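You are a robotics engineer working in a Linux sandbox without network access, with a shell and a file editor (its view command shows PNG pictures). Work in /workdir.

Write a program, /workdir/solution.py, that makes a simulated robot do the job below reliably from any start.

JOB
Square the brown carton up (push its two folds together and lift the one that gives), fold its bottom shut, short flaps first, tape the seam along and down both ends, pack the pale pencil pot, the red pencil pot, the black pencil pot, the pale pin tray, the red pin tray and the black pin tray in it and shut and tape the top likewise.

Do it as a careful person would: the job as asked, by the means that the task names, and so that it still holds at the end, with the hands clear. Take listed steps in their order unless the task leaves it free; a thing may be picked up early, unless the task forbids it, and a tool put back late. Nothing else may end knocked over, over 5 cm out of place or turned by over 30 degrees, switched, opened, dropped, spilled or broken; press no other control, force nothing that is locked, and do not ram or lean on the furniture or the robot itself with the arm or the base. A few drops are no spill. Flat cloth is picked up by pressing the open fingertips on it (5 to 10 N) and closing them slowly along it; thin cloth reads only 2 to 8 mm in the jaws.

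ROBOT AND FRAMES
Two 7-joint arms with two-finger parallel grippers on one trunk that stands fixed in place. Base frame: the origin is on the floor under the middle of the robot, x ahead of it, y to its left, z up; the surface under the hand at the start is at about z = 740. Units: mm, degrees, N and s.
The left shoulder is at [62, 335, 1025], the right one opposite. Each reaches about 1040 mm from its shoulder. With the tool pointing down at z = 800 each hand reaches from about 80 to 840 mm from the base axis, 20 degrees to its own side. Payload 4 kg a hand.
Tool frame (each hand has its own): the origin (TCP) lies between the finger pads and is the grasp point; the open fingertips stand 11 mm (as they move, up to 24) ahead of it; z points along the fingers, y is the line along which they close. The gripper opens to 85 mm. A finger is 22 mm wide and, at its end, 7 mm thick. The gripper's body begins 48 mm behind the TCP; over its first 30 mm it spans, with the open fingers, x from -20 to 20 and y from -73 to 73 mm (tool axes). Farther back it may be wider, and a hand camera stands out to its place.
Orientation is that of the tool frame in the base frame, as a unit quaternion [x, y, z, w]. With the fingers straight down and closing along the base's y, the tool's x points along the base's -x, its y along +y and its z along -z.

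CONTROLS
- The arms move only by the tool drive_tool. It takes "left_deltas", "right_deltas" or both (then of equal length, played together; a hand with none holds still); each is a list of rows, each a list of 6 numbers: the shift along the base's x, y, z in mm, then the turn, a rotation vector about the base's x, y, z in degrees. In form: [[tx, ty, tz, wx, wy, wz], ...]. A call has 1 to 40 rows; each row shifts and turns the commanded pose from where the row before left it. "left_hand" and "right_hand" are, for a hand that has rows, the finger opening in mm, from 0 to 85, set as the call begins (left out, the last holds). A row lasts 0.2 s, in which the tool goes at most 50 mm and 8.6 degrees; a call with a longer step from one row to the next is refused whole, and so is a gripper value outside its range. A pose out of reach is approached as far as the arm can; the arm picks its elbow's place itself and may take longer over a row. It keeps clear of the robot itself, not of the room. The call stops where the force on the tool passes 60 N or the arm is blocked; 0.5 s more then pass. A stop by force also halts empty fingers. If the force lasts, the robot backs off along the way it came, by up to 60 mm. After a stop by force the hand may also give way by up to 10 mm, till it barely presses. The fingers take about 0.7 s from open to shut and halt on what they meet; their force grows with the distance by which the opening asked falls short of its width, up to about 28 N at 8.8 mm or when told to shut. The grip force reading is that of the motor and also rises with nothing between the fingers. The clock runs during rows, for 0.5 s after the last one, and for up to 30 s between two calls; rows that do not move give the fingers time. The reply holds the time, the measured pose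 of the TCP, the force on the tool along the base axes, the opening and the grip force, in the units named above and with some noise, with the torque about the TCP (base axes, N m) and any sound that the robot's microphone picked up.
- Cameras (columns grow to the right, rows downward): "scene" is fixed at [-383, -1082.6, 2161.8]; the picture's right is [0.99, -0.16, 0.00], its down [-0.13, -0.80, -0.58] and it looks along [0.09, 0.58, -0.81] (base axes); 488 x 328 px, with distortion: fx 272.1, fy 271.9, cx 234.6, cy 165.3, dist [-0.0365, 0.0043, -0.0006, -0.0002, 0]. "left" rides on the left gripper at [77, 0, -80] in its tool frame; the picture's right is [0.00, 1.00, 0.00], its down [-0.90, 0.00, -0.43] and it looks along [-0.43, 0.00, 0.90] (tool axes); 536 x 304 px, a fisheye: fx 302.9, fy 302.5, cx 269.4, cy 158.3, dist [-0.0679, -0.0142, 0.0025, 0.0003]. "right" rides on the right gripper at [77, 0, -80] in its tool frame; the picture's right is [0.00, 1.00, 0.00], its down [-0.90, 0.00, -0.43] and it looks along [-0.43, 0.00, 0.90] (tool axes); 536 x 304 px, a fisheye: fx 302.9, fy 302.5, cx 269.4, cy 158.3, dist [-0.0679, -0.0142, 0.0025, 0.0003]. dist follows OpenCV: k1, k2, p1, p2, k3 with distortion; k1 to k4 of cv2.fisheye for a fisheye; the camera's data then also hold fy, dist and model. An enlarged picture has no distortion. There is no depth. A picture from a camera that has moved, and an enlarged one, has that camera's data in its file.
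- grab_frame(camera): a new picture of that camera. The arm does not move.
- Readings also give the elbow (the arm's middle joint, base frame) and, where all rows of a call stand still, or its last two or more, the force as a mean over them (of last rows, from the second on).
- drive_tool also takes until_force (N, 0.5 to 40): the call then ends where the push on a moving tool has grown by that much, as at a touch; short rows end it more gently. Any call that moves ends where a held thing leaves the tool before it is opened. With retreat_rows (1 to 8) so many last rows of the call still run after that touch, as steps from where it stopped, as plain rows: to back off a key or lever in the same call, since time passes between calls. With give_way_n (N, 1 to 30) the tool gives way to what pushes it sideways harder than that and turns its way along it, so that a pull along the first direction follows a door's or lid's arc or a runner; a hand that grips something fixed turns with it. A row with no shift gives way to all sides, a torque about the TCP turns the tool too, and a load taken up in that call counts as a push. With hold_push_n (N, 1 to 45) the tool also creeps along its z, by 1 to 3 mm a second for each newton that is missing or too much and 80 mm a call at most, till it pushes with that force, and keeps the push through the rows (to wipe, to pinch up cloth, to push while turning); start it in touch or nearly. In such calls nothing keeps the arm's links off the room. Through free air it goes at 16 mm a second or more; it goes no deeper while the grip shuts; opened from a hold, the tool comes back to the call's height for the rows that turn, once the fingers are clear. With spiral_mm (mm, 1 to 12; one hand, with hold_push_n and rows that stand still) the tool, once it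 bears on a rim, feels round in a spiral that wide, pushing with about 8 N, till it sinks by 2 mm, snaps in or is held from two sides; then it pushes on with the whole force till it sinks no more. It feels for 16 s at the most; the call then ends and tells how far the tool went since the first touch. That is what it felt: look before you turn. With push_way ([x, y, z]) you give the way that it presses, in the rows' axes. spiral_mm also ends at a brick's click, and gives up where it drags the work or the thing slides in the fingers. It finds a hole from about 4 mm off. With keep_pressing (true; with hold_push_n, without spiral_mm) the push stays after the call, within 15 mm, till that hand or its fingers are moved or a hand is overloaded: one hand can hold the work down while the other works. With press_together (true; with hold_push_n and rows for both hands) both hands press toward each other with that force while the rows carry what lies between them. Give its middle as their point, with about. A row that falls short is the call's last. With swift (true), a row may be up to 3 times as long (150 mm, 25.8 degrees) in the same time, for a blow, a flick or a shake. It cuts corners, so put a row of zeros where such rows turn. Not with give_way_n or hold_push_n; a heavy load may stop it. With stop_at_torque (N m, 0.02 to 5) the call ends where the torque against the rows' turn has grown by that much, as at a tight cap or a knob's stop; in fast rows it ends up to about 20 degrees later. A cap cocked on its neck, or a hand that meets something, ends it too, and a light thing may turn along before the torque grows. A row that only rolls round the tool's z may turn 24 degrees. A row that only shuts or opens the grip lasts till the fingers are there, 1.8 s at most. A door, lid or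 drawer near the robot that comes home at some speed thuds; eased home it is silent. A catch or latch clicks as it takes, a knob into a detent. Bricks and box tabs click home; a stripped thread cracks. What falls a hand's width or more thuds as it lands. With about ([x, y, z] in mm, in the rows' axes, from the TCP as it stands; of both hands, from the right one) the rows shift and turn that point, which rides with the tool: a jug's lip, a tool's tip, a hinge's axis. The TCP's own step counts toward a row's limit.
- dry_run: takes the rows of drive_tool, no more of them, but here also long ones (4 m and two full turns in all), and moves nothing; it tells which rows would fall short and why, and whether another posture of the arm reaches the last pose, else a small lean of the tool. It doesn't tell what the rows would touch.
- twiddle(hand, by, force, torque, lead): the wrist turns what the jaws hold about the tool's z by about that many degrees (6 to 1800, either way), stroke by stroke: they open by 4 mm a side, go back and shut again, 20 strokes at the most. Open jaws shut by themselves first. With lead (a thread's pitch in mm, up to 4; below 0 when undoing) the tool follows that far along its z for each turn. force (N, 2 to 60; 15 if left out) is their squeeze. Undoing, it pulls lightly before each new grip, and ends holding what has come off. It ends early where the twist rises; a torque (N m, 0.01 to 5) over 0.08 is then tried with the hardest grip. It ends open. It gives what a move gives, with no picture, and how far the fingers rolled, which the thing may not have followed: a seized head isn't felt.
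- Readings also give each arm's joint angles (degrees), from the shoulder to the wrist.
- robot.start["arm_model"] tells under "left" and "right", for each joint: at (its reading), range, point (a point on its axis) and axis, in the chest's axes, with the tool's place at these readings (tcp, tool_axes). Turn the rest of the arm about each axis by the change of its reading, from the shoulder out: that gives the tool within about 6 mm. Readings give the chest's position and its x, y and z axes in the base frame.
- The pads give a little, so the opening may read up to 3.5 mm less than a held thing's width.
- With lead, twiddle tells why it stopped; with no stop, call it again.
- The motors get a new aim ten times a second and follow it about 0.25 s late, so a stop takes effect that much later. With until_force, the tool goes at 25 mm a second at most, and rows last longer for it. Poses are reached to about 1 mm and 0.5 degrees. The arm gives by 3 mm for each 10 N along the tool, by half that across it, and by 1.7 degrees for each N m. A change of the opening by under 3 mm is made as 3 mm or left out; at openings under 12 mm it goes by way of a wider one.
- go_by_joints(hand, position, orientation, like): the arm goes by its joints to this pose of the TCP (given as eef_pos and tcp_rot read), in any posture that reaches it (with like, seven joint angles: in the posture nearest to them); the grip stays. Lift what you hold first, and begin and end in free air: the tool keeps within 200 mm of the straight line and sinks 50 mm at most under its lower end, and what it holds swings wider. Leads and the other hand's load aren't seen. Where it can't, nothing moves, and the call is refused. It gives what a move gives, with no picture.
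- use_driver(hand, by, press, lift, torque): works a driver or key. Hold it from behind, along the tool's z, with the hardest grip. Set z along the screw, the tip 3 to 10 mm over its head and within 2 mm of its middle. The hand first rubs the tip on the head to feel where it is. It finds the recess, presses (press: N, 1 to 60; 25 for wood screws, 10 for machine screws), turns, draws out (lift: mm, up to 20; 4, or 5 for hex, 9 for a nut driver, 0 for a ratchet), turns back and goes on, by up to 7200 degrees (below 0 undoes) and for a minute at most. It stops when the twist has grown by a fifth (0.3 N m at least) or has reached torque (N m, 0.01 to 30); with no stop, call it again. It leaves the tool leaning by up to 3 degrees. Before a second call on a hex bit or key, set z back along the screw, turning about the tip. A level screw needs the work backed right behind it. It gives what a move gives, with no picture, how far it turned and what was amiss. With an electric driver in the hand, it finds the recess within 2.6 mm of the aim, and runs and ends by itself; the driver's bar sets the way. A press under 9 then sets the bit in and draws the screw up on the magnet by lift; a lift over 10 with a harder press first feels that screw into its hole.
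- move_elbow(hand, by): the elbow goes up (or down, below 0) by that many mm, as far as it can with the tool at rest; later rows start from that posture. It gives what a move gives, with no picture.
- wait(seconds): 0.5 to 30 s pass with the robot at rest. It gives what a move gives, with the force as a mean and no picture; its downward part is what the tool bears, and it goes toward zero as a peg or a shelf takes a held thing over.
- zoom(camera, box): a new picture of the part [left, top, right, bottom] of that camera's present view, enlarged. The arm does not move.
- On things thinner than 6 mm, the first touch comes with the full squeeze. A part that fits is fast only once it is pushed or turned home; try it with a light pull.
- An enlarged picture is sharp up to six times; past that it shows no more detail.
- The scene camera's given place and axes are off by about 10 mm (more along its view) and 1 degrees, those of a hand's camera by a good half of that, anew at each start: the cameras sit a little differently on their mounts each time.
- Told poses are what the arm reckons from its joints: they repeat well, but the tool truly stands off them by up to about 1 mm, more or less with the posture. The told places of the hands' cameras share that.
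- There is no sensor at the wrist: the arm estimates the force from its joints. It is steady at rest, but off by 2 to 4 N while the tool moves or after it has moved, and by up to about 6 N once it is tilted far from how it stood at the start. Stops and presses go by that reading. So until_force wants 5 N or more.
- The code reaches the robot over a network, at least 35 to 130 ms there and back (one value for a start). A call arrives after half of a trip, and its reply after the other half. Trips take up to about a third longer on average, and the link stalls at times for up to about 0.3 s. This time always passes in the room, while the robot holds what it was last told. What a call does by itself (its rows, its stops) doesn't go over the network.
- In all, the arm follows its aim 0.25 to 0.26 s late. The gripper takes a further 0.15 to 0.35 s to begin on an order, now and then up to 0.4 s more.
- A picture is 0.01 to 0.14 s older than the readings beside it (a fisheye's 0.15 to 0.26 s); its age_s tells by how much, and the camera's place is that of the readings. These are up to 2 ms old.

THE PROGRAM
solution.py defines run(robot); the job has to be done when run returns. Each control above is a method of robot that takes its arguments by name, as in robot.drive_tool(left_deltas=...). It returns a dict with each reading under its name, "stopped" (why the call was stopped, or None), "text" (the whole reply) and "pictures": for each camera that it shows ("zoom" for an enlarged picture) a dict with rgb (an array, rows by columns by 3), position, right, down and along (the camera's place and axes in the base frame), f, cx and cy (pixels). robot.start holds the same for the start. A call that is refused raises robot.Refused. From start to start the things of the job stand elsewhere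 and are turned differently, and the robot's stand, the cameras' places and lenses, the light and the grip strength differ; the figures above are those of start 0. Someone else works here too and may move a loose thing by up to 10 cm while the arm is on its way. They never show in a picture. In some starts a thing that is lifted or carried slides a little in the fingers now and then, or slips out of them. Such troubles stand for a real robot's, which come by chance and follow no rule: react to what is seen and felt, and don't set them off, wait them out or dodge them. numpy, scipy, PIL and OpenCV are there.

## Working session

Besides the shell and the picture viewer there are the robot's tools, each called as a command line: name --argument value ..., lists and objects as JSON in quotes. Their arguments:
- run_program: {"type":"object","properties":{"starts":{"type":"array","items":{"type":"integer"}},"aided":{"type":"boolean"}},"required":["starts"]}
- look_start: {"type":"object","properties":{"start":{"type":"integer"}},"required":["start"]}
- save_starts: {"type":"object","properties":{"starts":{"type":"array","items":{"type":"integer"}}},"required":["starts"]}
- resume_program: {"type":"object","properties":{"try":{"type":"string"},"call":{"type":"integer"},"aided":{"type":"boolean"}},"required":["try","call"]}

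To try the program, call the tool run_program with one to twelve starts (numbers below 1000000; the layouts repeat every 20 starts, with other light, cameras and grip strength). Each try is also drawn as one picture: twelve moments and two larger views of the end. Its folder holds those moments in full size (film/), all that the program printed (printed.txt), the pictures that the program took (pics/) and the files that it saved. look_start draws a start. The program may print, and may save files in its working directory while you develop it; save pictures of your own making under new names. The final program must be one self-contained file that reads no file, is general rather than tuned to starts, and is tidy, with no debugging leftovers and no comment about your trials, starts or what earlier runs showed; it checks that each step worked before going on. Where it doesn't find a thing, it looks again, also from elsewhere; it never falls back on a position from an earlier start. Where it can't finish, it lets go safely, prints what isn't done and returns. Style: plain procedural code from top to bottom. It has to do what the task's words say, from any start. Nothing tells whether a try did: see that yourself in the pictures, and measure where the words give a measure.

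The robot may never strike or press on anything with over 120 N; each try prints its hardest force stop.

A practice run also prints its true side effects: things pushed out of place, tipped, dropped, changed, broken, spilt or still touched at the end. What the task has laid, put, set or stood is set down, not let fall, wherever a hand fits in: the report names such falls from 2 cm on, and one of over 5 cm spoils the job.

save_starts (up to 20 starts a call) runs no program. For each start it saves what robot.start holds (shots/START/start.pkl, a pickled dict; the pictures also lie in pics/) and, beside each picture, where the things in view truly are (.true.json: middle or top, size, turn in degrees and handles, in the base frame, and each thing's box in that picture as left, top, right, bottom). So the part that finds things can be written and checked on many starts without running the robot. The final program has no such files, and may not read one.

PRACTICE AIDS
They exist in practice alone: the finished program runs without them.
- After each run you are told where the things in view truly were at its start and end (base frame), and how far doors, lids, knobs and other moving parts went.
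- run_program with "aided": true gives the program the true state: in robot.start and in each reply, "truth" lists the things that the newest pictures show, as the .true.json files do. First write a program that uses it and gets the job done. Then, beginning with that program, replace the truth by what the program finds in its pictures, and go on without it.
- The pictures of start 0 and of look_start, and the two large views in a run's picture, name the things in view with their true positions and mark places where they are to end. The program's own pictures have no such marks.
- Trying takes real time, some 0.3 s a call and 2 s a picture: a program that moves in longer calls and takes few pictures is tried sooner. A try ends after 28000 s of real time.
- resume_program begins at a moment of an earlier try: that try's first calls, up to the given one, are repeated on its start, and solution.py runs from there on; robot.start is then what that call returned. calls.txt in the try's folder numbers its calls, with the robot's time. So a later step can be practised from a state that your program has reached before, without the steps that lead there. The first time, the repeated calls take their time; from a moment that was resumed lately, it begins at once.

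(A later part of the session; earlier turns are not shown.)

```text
truly, parts that move: brown carton left top flap turns from 90 (shut) to 0 (open) degrees: 0 at the start, 0 to 94.4 on the way, 89.9 at the end; brown carton front top flap turns from 90 (shut) to 0 (open) degrees: 0 at the start, -39.8 to 90.3 on the way, 90.2 at the end; brown carton left wall turns from 90 (shut) to 0 (open) degrees: 2 at the start, 2 to 133.4 on the way, 88.7 at the end; brown carton back top flap turns from 90 (shut) to 0 (open) degrees: 0 at the start, -35.5 to 90.5 on the way, 90.2 at the end; brown carton back wall turns from 90 (shut) to 0 (open) degrees: 178 at the start, 46.6 to 178 on the way, 91.3 at the end; brown carton left bottom flap turns from 90 (shut) to 0 (open) degrees: 0 at the start, 0 to 93.8 on the way, 89.7 at the end; brown carton front bottom flap turns from 90 (shut) to 0 (open) degrees: 0 at the start, 0 to 90.4 on the way, 90 at the end; brown carton back bottom flap turns from 90 (shut) to 0 (open) degrees: 0 at the start, -4.1 to 90.3 on the way, 90 at the end
324 tape_seam:1677>lay_tape:1672>put_gun_down:1414>carry_gun:1410>move:290>check_hold:262 the tape gun has slipped out of the fingers heard: rip, snap, thud
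DONE 1301.1

start 36: the program ran to its end; ended at 1531 s after 565 calls; force stops 0; side effects: none; picture: runs/078_start36/film.png
truly, at the start (base frame, mm): brown carton middle [423.0, -155.0, 742.0], turned -90.0 degrees; pale pencil pot middle [343.0, 135.0, 775.0], turned -144.0 degrees; brown carton inside top [381.0, -155.0, 823.0], turned -90.0 degrees; red pencil pot middle [409.0, 215.0, 775.0], turned 86.0 degrees; black pencil pot middle [516.0, 150.0, 775.0], turned -158.0 degrees; pale pin tray middle [343.0, 35.0, 757.0], turned 85.0 degrees; red pin tray middle [311.0, 266.0, 757.0], turned -67.0 degrees; black pin tray middle [468.0, 61.0, 757.0], turned 25.0 degrees; brown carton left wall middle [423.0, -125.0, 748.0], turned to 2.0 degrees (shut 90.0, open 0.0); brown carton left top flap middle [508.0, -125.0, 748.0], turned to 0.0 degrees (shut 90.0, open 0.0); brown carton front top flap middle [512.0, -155.0, 742.0], turned to 0.0 degrees (shut 90.0, open 0.0); brown carton left bottom flap middle [338.0, -125.0, 748.0], turned to 0.0 degrees (shut 90.0, open 0.0); brown carton front bottom flap middle [334.0, -155.0, 742.0], turned to 0.0 degrees (shut 90.0, open 0.0); brown carton back wall middle [423.0, -315.0, 751.0], turned to 178.0 degrees (shut 90.0, open 0.0); brown carton back top flap middle [512.0, -315.0, 751.0], turned to 0.0 degrees (shut 90.0, open 0.0); brown carton back bottom flap middle [334.0, -315.0, 751.0], turned to 0.0 degrees (shut 90.0, open 0.0)
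truly, at the end (base frame, mm): brown carton middle [542.0, -248.0, 790.0], turned -69.0 degrees; peen hammer middle [328.0, 662.0, 788.0], turned -90.0 degrees; paper label middle [546.0, 670.0, 816.0], turned -90.0 degrees; red tape gun middle [442.0, -569.0, 769.0], turned 10.0 degrees; label feeder middle [599.0, 670.0, 777.0], turned -90.0 degrees
truly, parts that move: brown carton left wall turns from 90 (shut) to 0 (open) degrees: 2 at the start, 2 to 134.2 on the way, 88.8 at the end; brown carton left top flap turns from 90 (shut) to 0 (open) degrees: 0 at the start, 0 to 94.9 on the way, 89.9 at the end; brown carton front top flap turns from 90 (shut) to 0 (open) degrees: 0 at the start, -38.4 to 90.3 on the way, 90.2 at the end; brown carton left bottom flap turns from 90 (shut) to 0 (open) degrees: 0 at the start, 0 to 94.2 on the way, 89.7 at the end; brown carton front bottom flap turns from 90 (shut) to 0 (open) degrees: 0 at the start, 0 to 90.4 on the way, 90 at the end; brown carton back wall turns from 90 (shut) to 0 (open) degrees: 178 at the start, 45.8 to 178 on the way, 91.2 at the end; brown carton back top flap turns from 90 (shut) to 0 (open) degrees: 0 at the start, -37.9 to 90.5 on the way, 90.1 at the end; brown carton back bottom flap turns from 90 (shut) to 0 (open) degrees: 0 at the start, -3 to 90.3 on the way, 90 at the end
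654 pack:1760>shift_item:1721>move:290>check_hold:262 the red pencil pot has slipped out of the fingers
1212 tape_seam:1677>lay_tape:1638>carry_gun:1410>move:290>check_hold:262 the tape gun has slipped out of the fingers heard: thud
DONE 1530.9

start 26: the program ran to its end; ended at 1166 s after 442 calls; force stops 0; side effects: none; picture: runs/078_start26/film.png
truly, at the start (base frame, mm): brown carton middle [554.0, -135.0, 742.0], turned -114.0 degrees; pale pencil pot middle [470.0, 316.0, 775.0], turned 123.0 degrees; brown carton inside top [516.0, -118.0, 823.0], turned -114.0 degrees; red pencil pot middle [593.0, 303.0, 775.0], turned 141.0 degrees; black pencil pot middle [425.0, 182.0, 775.0], turned 172.0 degrees; pale pin tray middle [428.0, 88.0, 757.0], turned 42.0 degrees; red pin tray middle [537.0, 163.0, 757.0], turned 21.0 degrees; black pin tray middle [748.0, 122.0, 757.0], turned 135.0 degrees; brown carton left bottom flap middle [489.0, -73.0, 748.0], turned to 0.0 degrees (shut 90.0, open 0.0); brown carton front bottom flap middle [473.0, -99.0, 742.0], turned to 0.0 degrees (shut 90.0, open 0.0); brown carton back bottom flap middle [407.0, -244.0, 751.0], turned to 0.0 degrees (shut 90.0, open 0.0); brown carton left wall middle [567.0, -108.0, 748.0], turned to 2.0 degrees (shut 90.0, open 0.0); brown carton back wall middle [488.0, -281.0, 751.0], turned to 178.0 degrees (shut 90.0, open 0.0); brown carton left top flap middle [644.0, -143.0, 748.0], turned to 0.0 degrees (shut 90.0, open 0.0); brown carton front top flap middle [635.0, -172.0, 742.0], turned to 0.0 degrees (shut 90.0, open 0.0); brown carton back top flap middle [569.0, -318.0, 751.0], turned to 0.0 degrees (shut 90.0, open 0.0)
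truly, at the end (base frame, mm): brown carton middle [546.0, -257.0, 790.0], turned -71.0 degrees; peen hammer middle [428.0, 712.0, 788.0], turned -90.0 degrees; red tape gun middle [578.0, -554.0, 769.0], turned 17.0 degrees
truly, parts that move: brown carton left bottom flap turns from 90 (shut) to 0 (open) degrees: 0 at the start, 0 to 94 on the way, 89.7 at the end; brown carton front bottom flap turns from 90 (shut) to 0 (open) degrees: 0 at the start, 0 to 90.4 on the way, 90 at the end; brown carton back bottom flap turns from 90 (shut) to 0 (open) degrees: 0 at the start, -3.2 to 90.3 on the way, 90 at the end; brown carton left wall turns from 90 (shut) to 0 (open) degrees: 2 at the start, 2 to 134.2 on the way, 88.6 at the end; brown carton back wall turns from 90 (shut) to 0 (open) degrees: 178 at the start, 45.8 to 178 on the way, 91.4 at the end; brown carton left top flap turns from 90 (shut) to 0 (open) degrees: 0 at the start, 0 to 93.9 on the way, 89.9 at the end; brown carton front top flap turns from 90 (shut) to 0 (open) degrees: 0 at the start, -43 to 90.3 on the way, 90.2 at the end; brown carton back top flap turns from 90 (shut) to 0 (open) degrees: 0 at the start, -32.1 to 90.4 on the way, 90.1 at the end
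DONE 1165.7

start 37: the program ran to its end; ended at 1138 s after 438 calls; force stops 0; side effects: none; picture: runs/078_start37/film.png
truly, at the start (base frame, mm): brown carton middle [339.0, -158.0, 742.0], turned -82.0 degrees; pale pencil pot middle [378.0, 190.0, 775.0], turned -90.0 degrees; brown carton inside top [297.0, -164.0, 823.0], turned -82.0 degrees; red pencil pot middle [525.0, 189.0, 775.0], turned -163.0 degrees; black pencil pot middle [695.0, 141.0, 775.0], turned -176.0 degrees; pale pin tray middle [314.0, 29.0, 757.0], turned -144.0 degrees; red pin tray middle [467.0, 38.0, 757.0], turned 124.0 degrees; black pin tray middle [590.0, 55.0, 757.0], turned 164.0 degrees; brown carton left top flap middle [419.0, -116.0, 748.0], turned to 0.0 degrees (shut 90.0, open 0.0); brown carton front top flap middle [427.0, -145.0, 742.0], turned to 0.0 degrees (shut 90.0, open 0.0); brown carton back top flap middle [450.0, -304.0, 751.0], turned to 0.0 degrees (shut 90.0, open 0.0); brown carton left wall middle [335.0, -128.0, 748.0], turned to 2.0 degrees (shut 90.0, open 0.0); leaflet middle [777.0, -232.0, 873.0], turned -85.0 degrees; brown carton back wall middle [362.0, -316.0, 751.0], turned to 178.0 degrees (shut 90.0, open 0.0); brown carton right wall middle [366.0, -346.0, 745.0], turned to 2.0 degrees (shut 90.0, open 0.0); brown carton left bottom flap middle [251.0, -140.0, 748.0], turned to 0.0 degrees (shut 90.0, open 0.0)
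truly, at the end (base frame, mm): brown carton middle [545.0, -202.0, 790.0], turned -60.0 degrees; peen hammer middle [328.0, 662.0, 788.0], turned -90.0 degrees; paper label middle [546.0, 670.0, 816.0], turned -90.0 degrees; red tape gun middle [479.0, -526.0, 769.0], turned 18.0 degrees; label feeder middle [599.0, 670.0, 777.0], turned -90.0 degrees
truly, parts that move: brown carton left top flap turns from 90 (shut) to 0 (open) degrees: 0 at the start, -0.1 to 93.9 on the way, 90 at the end; brown carton front top flap turns from 90 (shut) to 0 (open) degrees: 0 at the start, -44.3 to 90.3 on the way, 90.3 at the end; brown carton back top flap turns from 90 (shut) to 0 (open) degrees: 0 at the start, -32.6 to 90.4 on the way, 90.2 at the end; brown carton left wall turns from 90 (shut) to 0 (open) degrees: 2 at the start, 2 to 133.8 on the way, 88.4 at the end; brown carton back wall turns from 90 (shut) to 0 (open) degrees: 178 at the start, 46.2 to 178 on the way, 91.6 at the end; brown carton right wall turns from 90 (shut) to 0 (open) degrees: 2 at the start, 2 to 133.8 on the way, 88.4 at the end; brown carton left bottom flap turns from 90 (shut) to 0 (open) degrees: 0 at the start, 0 to 93.8 on the way, 89.7 at the end; brown carton back bottom flap turns from 90 (shut) to 0 (open) degrees: 0 at the start, -3.2 to 90.3 on the way, 90 at the end
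DONE 1137.6

start 38: the program ran to its end; ended at 1117 s after 419 calls; force stops 0; side effects: carton left top is still touched; picture: runs/078_start38/film.png
truly, at the start (base frame, mm): brown carton middle [448.0, -280.0, 742.0], turned -71.0 degrees; pale pencil pot middle [447.0, 100.0, 775.0], turned -102.0 degrees; brown carton inside top [408.0, -294.0, 823.0], turned -71.0 degrees; red pencil pot middle [367.0, -93.0, 775.0], turned 169.0 degrees; black pencil pot middle [351.0, 47.0, 775.0], turned 20.0 degrees; pale pin tray middle [590.0, 93.0, 757.0], turned 57.0 degrees; red pin tray middle [460.0, -11.0, 757.0], turned 166.0 degrees; black pin tray middle [627.0, -114.0, 757.0], turned -147.0 degrees; brown carton left wall middle [438.0, -251.0, 748.0], turned to 2.0 degrees (shut 90.0, open 0.0); brown carton left bottom flap middle [358.0, -279.0, 748.0], turned to 0.0 degrees (shut 90.0, open 0.0); brown carton front bottom flap middle [364.0, -309.0, 742.0], turned to 0.0 degrees (shut 90.0, open 0.0); brown carton back wall middle [501.0, -430.0, 751.0], turned to 178.0 degrees (shut 90.0, open 0.0); brown carton left top flap middle [518.0, -223.0, 748.0], turned to 0.0 degrees (shut 90.0, open 0.0); brown carton back bottom flap middle [417.0, -460.0, 751.0], turned to 0.0 degrees (shut 90.0, open 0.0); brown carton front top flap middle [532.0, -250.0, 742.0], turned to 0.0 degrees (shut 90.0, open 0.0); brown carton back top flap middle [584.0, -401.0, 751.0], turned to 0.0 degrees (shut 90.0, open 0.0)
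truly, at the end (base frame, mm): brown carton middle [477.0, -377.0, 790.0], turned -91.0 degrees; pale pencil pot middle [438.0, -313.0, 782.0], turned -90.0 degrees; red pencil pot middle [439.0, -372.0, 779.0], turned 0.0 degrees; black pencil pot middle [439.0, -439.0, 782.0], turned 0.0 degrees; pale pin tray middle [364.0, -312.0, 764.0], turned 180.0 degrees; red pin tray middle [364.0, -368.0, 762.0], turned -179.0 degrees; brown carton left top flap middle [397.0, -306.0, 833.0], turned to 91.3 degrees (shut 90.0, open 0.0); brown carton left wall middle [397.0, -265.0, 790.0], turned to 88.9 degrees (shut 90.0, open 0.0); brown carton left bottom flap middle [397.0, -306.0, 745.0], turned to 89.7 degrees (shut 90.0, open 0.0); brown carton back top flap middle [301.0, -377.0, 877.0], turned to -18.1 degrees (shut 90.0, open 0.0); brown carton back wall middle [313.0, -377.0, 790.0], turned to 91.1 degrees (shut 90.0, open 0.0); brown carton front top flap middle [487.0, -377.0, 878.0], turned to -14.3 degrees (shut 90.0, open 0.0); brown carton right top flap middle [394.0, -456.0, 858.0], turned to 54.5 degrees (shut 90.0, open 0.0); brown carton right bottom flap middle [394.0, -448.0, 745.0], turned to 89.7 degrees (shut 90.0, open 0.0); brown carton right wall middle [394.0, -489.0, 790.0], turned to 88.9 degrees (shut 90.0, open 0.0); red tape gun middle [622.0, -676.0, 769.0], turned -17.0 degrees
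truly, parts that move: brown carton left wall turns from 90 (shut) to 0 (open) degrees: 2 at the start, 2 to 134.1 on the way, 88.9 at the end; brown carton left bottom flap turns from 90 (shut) to 0 (open) degrees: 0 at the start, 0 to 94.9 on the way, 89.7 at the end; brown carton front bottom flap turns from 90 (shut) to 0 (open) degrees: 0 at the start, 0 to 90.5 on the way, 90 at the end; brown carton back wall turns from 90 (shut) to 0 (open) degrees: 178 at the start, 45.9 to 178 on the way, 91.1 at the end; brown carton left top flap turns from 90 (shut) to 0 (open) degrees: 0 at the start, 0 to 93.8 on the way, 91.3 at the end; brown carton back bottom flap turns from 90 (shut) to 0 (open) degrees: 0 at the start, -4.3 to 90.3 on the way, 90 at the end; brown carton front top flap turns from 90 (shut) to 0 (open) degrees: 0 at the start, -34.6 to 2.4 on the way, -14.3 at the end; brown carton back top flap turns from 90 (shut) to 0 (open) degrees: 0 at the start, -41 to 1.7 on the way, -18.1 at the end
786 pack:1760>shift_item:1714 the red pin tray is no longer under the hand
948 fold_flaps:1571>fold_long:1559 a long flap has not come down
999 fold_flaps:1571>fold_long:1559 a long flap has not come down
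1034 fold_flaps:1563>check_still:1214 the upright carton is no longer where it was
1067 fold_flaps:1563>check_still:1214 the upright carton is no longer where it was
1117 fold_flaps:1571>fold_long:1559 a long flap has not come down
GAVE UP at 14 fold its top shut

start 23: the program ran to its end; ended at 1384 s after 518 calls; force stops 0; side effects: none; picture: runs/078_start23/film.png
truly, at the start (base frame, mm): brown carton middle [373.0, -155.0, 742.0], turned -90.0 degrees; pale pencil pot middle [572.0, 179.0, 775.0], turned -32.0 degrees; brown carton inside top [331.0, -155.0, 823.0], turned -90.0 degrees; red pencil pot middle [383.0, 103.0, 775.0], turned -168.0 degrees; black pencil pot middle [235.0, 185.0, 775.0], turned 3.0 degrees; pale pin tray middle [545.0, -47.0, 757.0], turned -80.0 degrees; red pin tray middle [345.0, 256.0, 757.0], turned 152.0 degrees; black pin tray middle [581.0, 64.0, 757.0], turned 144.0 degrees; leaflet middle [707.0, -235.0, 873.0], turned -90.0 degrees; brown carton left top flap middle [458.0, -125.0, 748.0], turned to 0.0 degrees (shut 90.0, open 0.0); brown carton front top flap middle [462.0, -155.0, 742.0], turned to 0.0 degrees (shut 90.0, open 0.0); brown carton back top flap middle [462.0, -315.0, 751.0], turned to 0.0 degrees (shut 90.0, open 0.0); brown carton left wall middle [373.0, -125.0, 748.0], turned to 2.0 degrees (shut 90.0, open 0.0); brown carton back wall middle [373.0, -315.0, 751.0], turned to 178.0 degrees (shut 90.0, open 0.0); brown carton left bottom flap middle [288.0, -125.0, 748.0], turned to 0.0 degrees (shut 90.0, open 0.0); brown carton front bottom flap middle [284.0, -155.0, 742.0], turned to 0.0 degrees (shut 90.0, open 0.0)
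truly, at the end (base frame, mm): brown carton middle [531.0, -307.0, 790.0], turned -79.0 degrees; paper label middle [496.0, 670.0, 816.0], turned -90.0 degrees; peen hammer middle [278.0, 662.0, 788.0], turned -90.0 degrees; red tape gun middle [393.0, -571.0, 769.0], turned 10.0 degrees; label feeder middle [549.0, 670.0, 777.0], turned -90.0 degrees; brown carton right top flap middle [463.0, -394.0, 834.0], turned to 90.0 degrees (shut 90.0, open 0.0); brown carton right wall middle [471.0, -434.0, 790.0], turned to 88.6 degrees (shut 90.0, open 0.0)
truly, parts that move: brown carton left top flap turns from 90 (shut) to 0 (open) degrees: 0 at the start, 0 to 94.5 on the way, 90 at the end; brown carton front top flap turns from 90 (shut) to 0 (open) degrees: 0 at the start, -35.9 to 90.3 on the way, 90.3 at the end; brown carton back top flap turns from 90 (shut) to 0 (open) degrees: 0 at the start, -41.2 to 90.5 on the way, 90.1 at the end; brown carton left wall turns from 90 (shut) to 0 (open) degrees: 2 at the start, 2 to 134.3 on the way, 88.6 at the end; brown carton back wall turns from 90 (shut) to 0 (open) degrees: 178 at the start, 45.7 to 178 on the way, 91.4 at the end; brown carton left bottom flap turns from 90 (shut) to 0 (open) degrees: 0 at the start, 0 to 94.1 on the way, 89.7 at the end; brown carton front bottom flap turns from 90 (shut) to 0 (open) degrees: 0 at the start, 0 to 90.4 on the way, 90 at the end; brown carton back bottom flap turns from 90 (shut) to 0 (open) degrees: 0 at the start, -3.9 to 90.3 on the way, 90 at the end
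653 pack:1760>shift_item:1721>move:290>check_hold:262 the pale pencil pot has slipped out of the fingers
877 pack:1760>shift_item:1721>move:290>check_hold:262 the red pin tray has slipped out of the fingers heard: thud
1125 tape_seam:1677>lay_tape:1638>carry_gun:1410>move:290>check_hold:262 the tape gun has slipped out of the fingers
DONE 1384.2
```

```bash
cd /workdir; ls; ls run | tail -30; cp -r s s_bak7; wc -l s/*.py
```

```text
pics
runs
s
s_bak1
s_bak2
s_bak3
s_bak4
s_bak5
s_bak6
shots
solution.py
start0
w
  132 s/a_head.py
  248 s/b_move.py
  315 s/c_see.py
  447 s/d_plan.py
   82 s/dev.py
  722 s/e_job.py
 1946 totalls: cannot access 'run': No such file or directory
```

```bash
cd /workdir; cat s/a_head.py s/b_move.py
```

```text
"""Square a flat carton up, tape its bottom, pack six things in it and tape its top.

Units are mm, degrees and N in the robot's base frame. A pose is (position, rotation matrix).
The carton's own axes are u (along the seam, from its left end to its right end), v (across
the seam, away from the robot) and UP.
"""
from bisect import insort
from contextlib import suppress
from itertools import product
from types import SimpleNamespace

import cv2
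import numpy as np
from scipy.optimize import least_squares
from scipy.spatial import ConvexHull
from scipy.spatial.transform import Rotation

HANDS = ('left', 'right')
SIDE = {'left': -1, 'right': 1}        # the end of the carton, along u, that each hand works at
UP = np.array([0.0, 0.0, 1.0])
TABLE = 740.0
SHOULDER = {'left': np.array([60.0, 332, 1025]), 'right': np.array([60.0, -332, 1025])}
WRIST, REACH = 310, 715                # the wrist's distance behind the TCP, and at most from the shoulder
TABLE_TOP = np.array([[0, 0, 1, -TABLE]])
MAST = np.array([-60.0, 0.0])          # the post that stands behind and between the arms

POT, TRAY = (52, 52, 70), (80, 52, 34)
ITEMS = {'pale pencil pot': POT, 'red pencil pot': POT, 'black pencil pot': POT,
         'pale pin tray': TRAY, 'red pin tray': TRAY, 'black pin tray': TRAY}

# The carton's outer half sizes, and the length of its flaps.
HALF_LENGTH, HALF_WIDTH, HALF_HEIGHT, FLAP = 113.0, 83.0, 48.0, 82.0
SURE, GLIMPSED = 0.6, 0.4              # the share of an outline that pictures must bear out
STYLES = list(product((58, 48), (25, 40, 55, 70, 85)))   # how a hand may lean and roll on the carton's end
SPREAD = 66                            # the fingers' gap as they press on the carton's end
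SQUARED = ('lying carton', 'inverted carton', 'upright carton')

# The tape gun's own frame: x from the handle to the nose, z along the roll's axle.
GUN_HEIGHT = TABLE + 29
ROLLER = np.array([141.5, -50.5, 0.0])
HUB = np.array([37.5, 8.5, 25.0])
GUN_POSTURE = np.array([55, -55, 80, 100, -160, -55, -130])   # taken up so, it tapes within the joints' limits
HANDLE_END = np.array([-128.0, -17, 2])
LEG = 46                               # how far a strip of tape runs down each end of the carton

# The ways in which a thing that has fallen may lie, as rotation vectors from upright.
ON_SIDE, ON_LONG_SIDE, UPSIDE_DOWN = (0, 90, 0), (90, 0, 0), (0, 180, 0)
LIES = {'tape gun': [(180, 0, 0), (90, -5, 5), (-89, -16, -16)]}
LIES.update({name: [ON_SIDE] + [ON_LONG_SIDE] * (size is TRAY) for name, size in ITEMS.items()})

# A hand camera in its tool's frame: place, and axes right, down, along as columns.
CAMERA_AT = np.array([77.0, 0.0, -80.0])
CAMERA_AXES = np.array([[0, 1, 0], [-0.9027, 0, -0.4302], [-0.4302, 0, 0.9027]]).T

now = SimpleNamespace()                # the robot, its last readings and what is known of the scene


class Failed(Exception):
    """A step has not worked."""


class OutOfReach(Failed):
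    """An arm has not got to a pose."""


# ---------------------------------------------------------------- geometry

def sin(degrees):
    return np.sin(np.radians(degrees))


def cos(degrees):
    return np.cos(np.radians(degrees))


def unit(vector):
    return np.asarray(vector, float) / np.linalg.norm(vector)


def turn(axis, degrees):
    return Rotation.from_rotvec(unit(axis) * degrees, degrees=True).as_matrix()


def spin(rotation_vector):
    return Rotation.from_rotvec(rotation_vector, degrees=True).as_matrix()


def turn_between(first, second):
    return Rotation.from_matrix(second @ first.T).as_rotvec(degrees=True)


def heading(yaw):
    """The level axes u and v of a thing that is turned by yaw."""
    return np.array([cos(yaw), sin(yaw), 0.0]), np.array([-sin(yaw), cos(yaw), 0.0])


def tool_axes(fingers, camera_side):
    """The tool's rotation, from the way its fingers point and the side its camera is on."""
    z = unit(fingers)
    x = unit(camera_side - z * (camera_side @ z))
    return np.column_stack([x, np.cross(z, x), z])


def shifted(pose, shift):
    return pose[0] + shift, pose[1]


def block(x, y, z):
    return np.array(list(product(x, y, z)), float)


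def drum(x, y, radius, z):
    angles = np.arange(0, 360, 15)
    return np.array([(x + radius * cos(a), y + radius * sin(a), h) for a in angles for h in z])


def tip_reach(gap):
    """How far the fingertips stand ahead of the TCP."""
    return np.interp(gap, [0, 40, 50, 70, 85], [24, 22.7, 22.3, 17, 11])


def hand_blocks(gap):
    """The hand's bulk in the tool frame: fingers, body, camera and wrist."""
    tip, inner = tip_reach(gap), gap / 2
    blocks = []
    for s in (-1, 1):
        blocks += [block((-11, 11), (s * inner, s * (inner + 8)), (tip - 24, tip)),
                   block((-14, 14), (s * inner, s * (inner + 15)), (tip - 40, tip - 24)),
                   block((-20, 20), (s * inner, s * min(73, inner + 36)), (tip - 56, tip - 40)),
                   block((-20, 20), (0, s * min(73, inner + 62)), (-85, tip - 56))]
    return blocks + [block((-36, 36), (-36, 36), (-135, -75)), block((-56, 99), (-18, 18), (-124, -86)),
                     block((-40, 78), (-47, 47), (-160, -135)), block((-44, 44), (-44, 44), (-330, -160))]


# ---------------------------------------------------------------- the arms' kinematics

def read_arms(start):
    chest = np.array(start['chest position'])
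    now.arm = {}
    for hand in HANDS:
        model = start['arm_model'][hand]
        axes = np.array([unit(axis) for axis in model['axis']])
        now.arm[hand] = SimpleNamespace(
            at=np.array(model['at']), range=np.array(model['range']), points=np.array(model['point']) + chest,
            axes=axes, cross=[np.cross(np.eye(3), axis) for axis in axes], tcp=np.array(model['tcp']) + chest,
            tool=Rotation.from_matrix(np.array(model['tool_axes']).T).as_matrix())


def forward(hand, postures):
    """For each posture: the tool's position and rotation, and the joints' points and axes."""
    arm, points, axes = now.arm[hand], [], []
    sines, cosines = sin(postures - arm.at)[..., None, None], cos(postures - arm.at)[..., None, None]
    rotation, shift = np.tile(np.eye(3), (len(postures), 1, 1)), 0
    for i, cross in enumerate(arm.cross):
        points.append(rotation @ arm.points[i] + shift)
        axes.append(rotation @ arm.axes[i])
        rotation = rotation @ (np.eye(3) + sines[:, i] * cross + (1 - cosines[:, i]) * (cross @ cross))
        shift = points[i] - rotation @ arm.points[i]
    return rotation @ arm.tcp + shift, rotation @ arm.tool, np.stack(points, 1), np.stack(axes, 1)


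def inverse(hand, postures, pose, rounds):
    """Bend each posture toward the pose. Returns them, how far each misses it, and the elbows."""
    for _ in range(rounds):
        position, rotation, points, axes = forward(hand, postures)
        error = np.hstack([pose[0] - position,
                           300 * Rotation.from_matrix(pose[1] @ rotation.transpose(0, 2, 1)).as_rotvec()])
        miss = np.linalg.norm(error, axis=1)
        if miss.max() < 0.5:
            break
        levers = np.concatenate([np.cross(axes, position[:, None] - points), 300 * axes], axis=2)
        error *= np.minimum(1, 120 / (miss + 1e-9))[:, None]
        step = levers @ np.linalg.solve(levers.transpose(0, 2, 1) @ levers + 100 * np.eye(6), error[..., None])
        postures = postures + np.degrees(step[..., 0])
    return postures, miss, points[:, 3]


def in_steps(path, step, swing):
    poses = path[:1]
    for position, rotation in path[1:]:
        start, rotation_vector = poses[-1], turn_between(poses[-1][1], rotation)
        count = int(max(np.linalg.norm(position - start[0]) / step, np.linalg.norm(rotation_vector) / swing)) + 1
        poses += [(start[0] + (position - start[0]) * k / count, spin(rotation_vector * k / count) @ start[1])
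                  for k in range(1, count + 1)]
    return poses


def strain(hand, postures, path):
    """How awkward the path is from each posture: joint limits, reach and the elbow's place, each at its worst."""
    worst, limits = 0, now.arm[hand].range
    for pose in in_steps(path, 70, 18):
        postures, miss, elbow = inverse(hand, postures, pose, 5)
        room = np.minimum(postures - limits[:, 0], limits[:, 1] - postures)
        worst = np.maximum(worst, np.column_stack([
            np.maximum(0, 22 - room) ** 2 / 50, np.minimum(miss, 100) * (miss > 1), (postures[:, 2] / 120) ** 2,
            (np.maximum(0, 1150 - elbow[:, 2]) / 50) ** 2 + (1450 - elbow[:, 2]) / 300,
            (np.maximum(0, 200 + SIDE[hand] * elbow[:, 1]) / 90) ** 2,
            (np.maximum(0, 220 - np.linalg.norm(elbow[:, :2] - MAST, axis=1)) / 25) ** 2]))
    return worst.sum(1)


def postures_for(hand, path):
    """Joint angles to begin the path with, and the strain of each."""
    bearing = SIDE[hand] * np.degrees(np.arctan2(path[0][0][1] + SIDE[hand] * 330, path[0][0][0] - 60))
    seeds = np.array([[bearing + 0.8 * swivel, 30, swivel, 90, twist, 70, 0]
                      for swivel in range(-90, 91, 20) for twist in (0, 90, -90)], float)
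    postures, miss, _ = inverse(hand, seeds, path[0], 35)
    postures, limits = postures[miss < 1], now.arm[hand].range
    for joint in (1, 5):               # the shoulder and the wrist can each bend the other way
        flipped = postures.copy()
        flipped[:, joint] *= -1
        flipped[:, [joint - 1, joint + 1]] += 180
        postures = (np.vstack([postures, flipped]) + 180) % 360 - 180
    postures = postures[((postures > limits[:, 0]) & (postures < limits[:, 1])).all(1)]
    if not len(postures):
        return now.arm[hand].at[None], np.array([200.0])
    postures = postures[np.unique((postures / 12).round(), axis=0, return_index=True)[1]]
    return postures, strain(hand, postures, path)


def least_strain(hand, path):
    return postures_for(hand, path)[1].min()


def sweep(hand, first, last):
    """The tool's positions and rotations as the joints turn evenly from one posture to another."""
    return forward(hand, np.linspace(first, last, 25))[:2]


def detour(hand, first, last):
    """The cost of going by the joints: how far they turn, and how far the tool swings."""
    return np.abs(last - first).max() / 200 + np.linalg.norm(np.diff(sweep(hand, first, last)[0], axis=0), axis=1).sum() / 500


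# ---------------------------------------------------------------- moving

def command(control, **arguments):
    now.last = getattr(now.robot, control)(**arguments)
    return now.last['stopped']


def pose_of(hand):
    return np.array(now.last[hand + '_eef_pos'], float), Rotation.from_quat(now.last[hand + '_tcp_rot']).as_matrix()


def joints_of(hand):
    return np.array(now.last[hand + '_joint angles'], float)


def gap_of(hand):
    return now.last[hand + '_finger_gap']


def force_on(hand):
    return np.array(now.last[hand + '_force'], float)


def check_hold():
    """Fingers that have come shut have lost what they held."""
    if now.held and gap_of(now.holder) < (12 if now.held == 'tape gun' else 1.5):
        now.lost, now.held, now.lost_at = now.held, None, pose_of(now.holder)[0]
        raise Failed(f'the {now.lost} has slipped out of the fingers')


def rows_to(ways, step, swing):
    """Rows that take the hands through their waypoints together, and the waypoint of each row."""
    rows, legs, at = {hand: [] for hand in ways}, [], dict(now.aim)
    for leg, poses in enumerate(zip(*ways.values())):
        deltas = [np.r_[pose[0] - at[hand][0], turn_between(at[hand][1], pose[1])] for hand, pose in zip(ways, poses)]
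        count = int(max(max(np.linalg.norm(d[:3]) / step, np.linalg.norm(d[3:]) / swing) for d in deltas)) + 1
        for hand, delta in zip(ways, deltas):
            rows[hand] += [(delta / count).tolist()] * count
        legs += [leg] * count
        at = dict(zip(ways, poses))
    return rows, legs


def move(ways, gaps={}, step=45, swing=8, rest=0, give=6, touch=None):
    """Drive the hands through their waypoints; they must end within give mm of the last.
    With touch they stop where they meet that force, and the result tells if they did."""
    rows, legs = rows_to(ways, step, swing)
    options = {hand + '_hand': gap for hand, gap in gaps.items()} | ({'until_force': touch} if touch else {})
    for first in range(0, len(legs) + rest, 40):
        began = now.last['time']
        stopped = command('drive_tool', **options,
                          **{hand + '_deltas': (rows[hand] + [[0] * 6] * rest)[first:first + 40] for hand in ways})
        now.heard += now.last['text']
        if stopped:
            now.aim.update({hand: pose_of(hand) for hand in (ways if 'left the tool' in stopped else HANDS)})
        check_hold()
        if stopped and 'left the tool' in stopped:
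            leg = legs[min(first + max(0, int((now.last['time'] - began - 1) / 0.2)), len(legs) - 1)]
            return move({hand: way[leg:] for hand, way in ways.items()}, gaps, step, swing, rest, give, touch)
        if stopped and touch:
            return True
        if stopped:
            raise Failed(stopped)
    missed = []
    for hand, way in ways.items():
        position, rotation = pose_of(hand)
        if np.linalg.norm(position - way[-1][0]) > give or np.linalg.norm(turn_between(rotation, way[-1][1])) > give / 2:
            missed.append(hand)
        now.aim[hand] = (position, rotation) if hand in missed or 'out of reach' in now.last['text'] else way[-1]
    if missed:
        raise OutOfReach(f'the {missed[0]} hand did not get where it should')
    return False


def descend(ways, step=5):
    """Move on to where nothing should be in the way."""
    if move(ways, step=step, rest=1, touch=8):
        raise Failed('something is in the way of the fingers')


def set_fingers(hand, gap):
    move({hand: [now.aim[hand]]}, {hand: gap}, rest=6, give=20)


def raised(hand, pose, height):
    """The pose lifted to the height, and drawn toward the shoulder where the arm would not reach it there."""
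    if pose[0][2] >= height:
        return pose
    pose = shifted(pose, UP * (height - pose[0][2]))
    wrist = pose[0] - WRIST * pose[1][:, 2] - SHOULDER[hand]
    level = wrist * [1, 1, 0]
    return shifted(pose, -unit(level) * max(0, np.linalg.norm(level) - np.sqrt(max(0, REACH ** 2 - wrist[2] ** 2))))


def go_by_joints(hand, pose, posture):
    """Go to the pose in that posture. Returns whether the arm has found a way."""
    try:
        stopped = command('go_by_joints', hand=hand, position=pose[0].tolist(), like=posture.tolist(),
                          orientation=Rotation.from_matrix(pose[1]).as_quat().tolist())
    except now.robot.Refused:
        return False
    now.aim[hand] = pose_of(hand)
    check_hold()
    if stopped:
        raise Failed(stopped)
    return True


def change_posture(hand, pose, postures):
    """Go to the pose in the first posture that there is a way to, if need be by way of open space."""
    if not any(go_by_joints(hand, pose, posture) for posture in postures):
        open_space = np.array([400.0, -400 * SIDE[hand], 1220]), pose[1]
        if go_by_joints(hand, open_space, postures[0]):
            go_by_joints(hand, pose, postures[0])


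def travel(paths, gap=None, height=1090, like=None, give=6, slack=0):
    """Take the hands over everything to the start of their paths, in postures that suit the rest,
    and near the posture like, if that is given."""
    move({hand: [raised(hand, now.aim[hand], height)] for hand in paths}, give=np.inf)
    for hand, path in paths.items():
        path, present = [raised(hand, path[0], height)] + path, joints_of(hand)
        postures, costs = postures_for(hand, path)
        costs += [detour(hand, present, posture) for posture in postures]
        if like is not None:
            costs += np.abs(postures - like).max(1) / 4
        if like is not None or strain(hand, present[None], [now.aim[hand]] + path)[0] > costs.min() + slack:
            change_posture(hand, path[0], [postures[i] for i in costs.argsort()[:5] if costs[i] < costs.min() + 3])
    try:
        move({hand: [raised(hand, path[0], height), path[0]] for hand, path in paths.items()},
             {hand: gap for hand in paths if gap is not None and not (now.held and hand == now.holder)}, rest=1, give=give)
    except OutOfReach:
        if slack < 0:
            raise
        travel(paths, gap, height, like, give, -np.inf)


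def other(hand):
    return HANDS[hand == 'left']


def stand_by(hand):
    """Take the hand out of the other's way."""
    pose = np.array([340.0, -700 * SIDE[hand], 1100]), tool_axes(-UP, np.array([1.0, 0, 0]))
    if np.linalg.norm(now.aim[hand][0] - pose[0]) > 20:
        travel({hand: [pose]})
```

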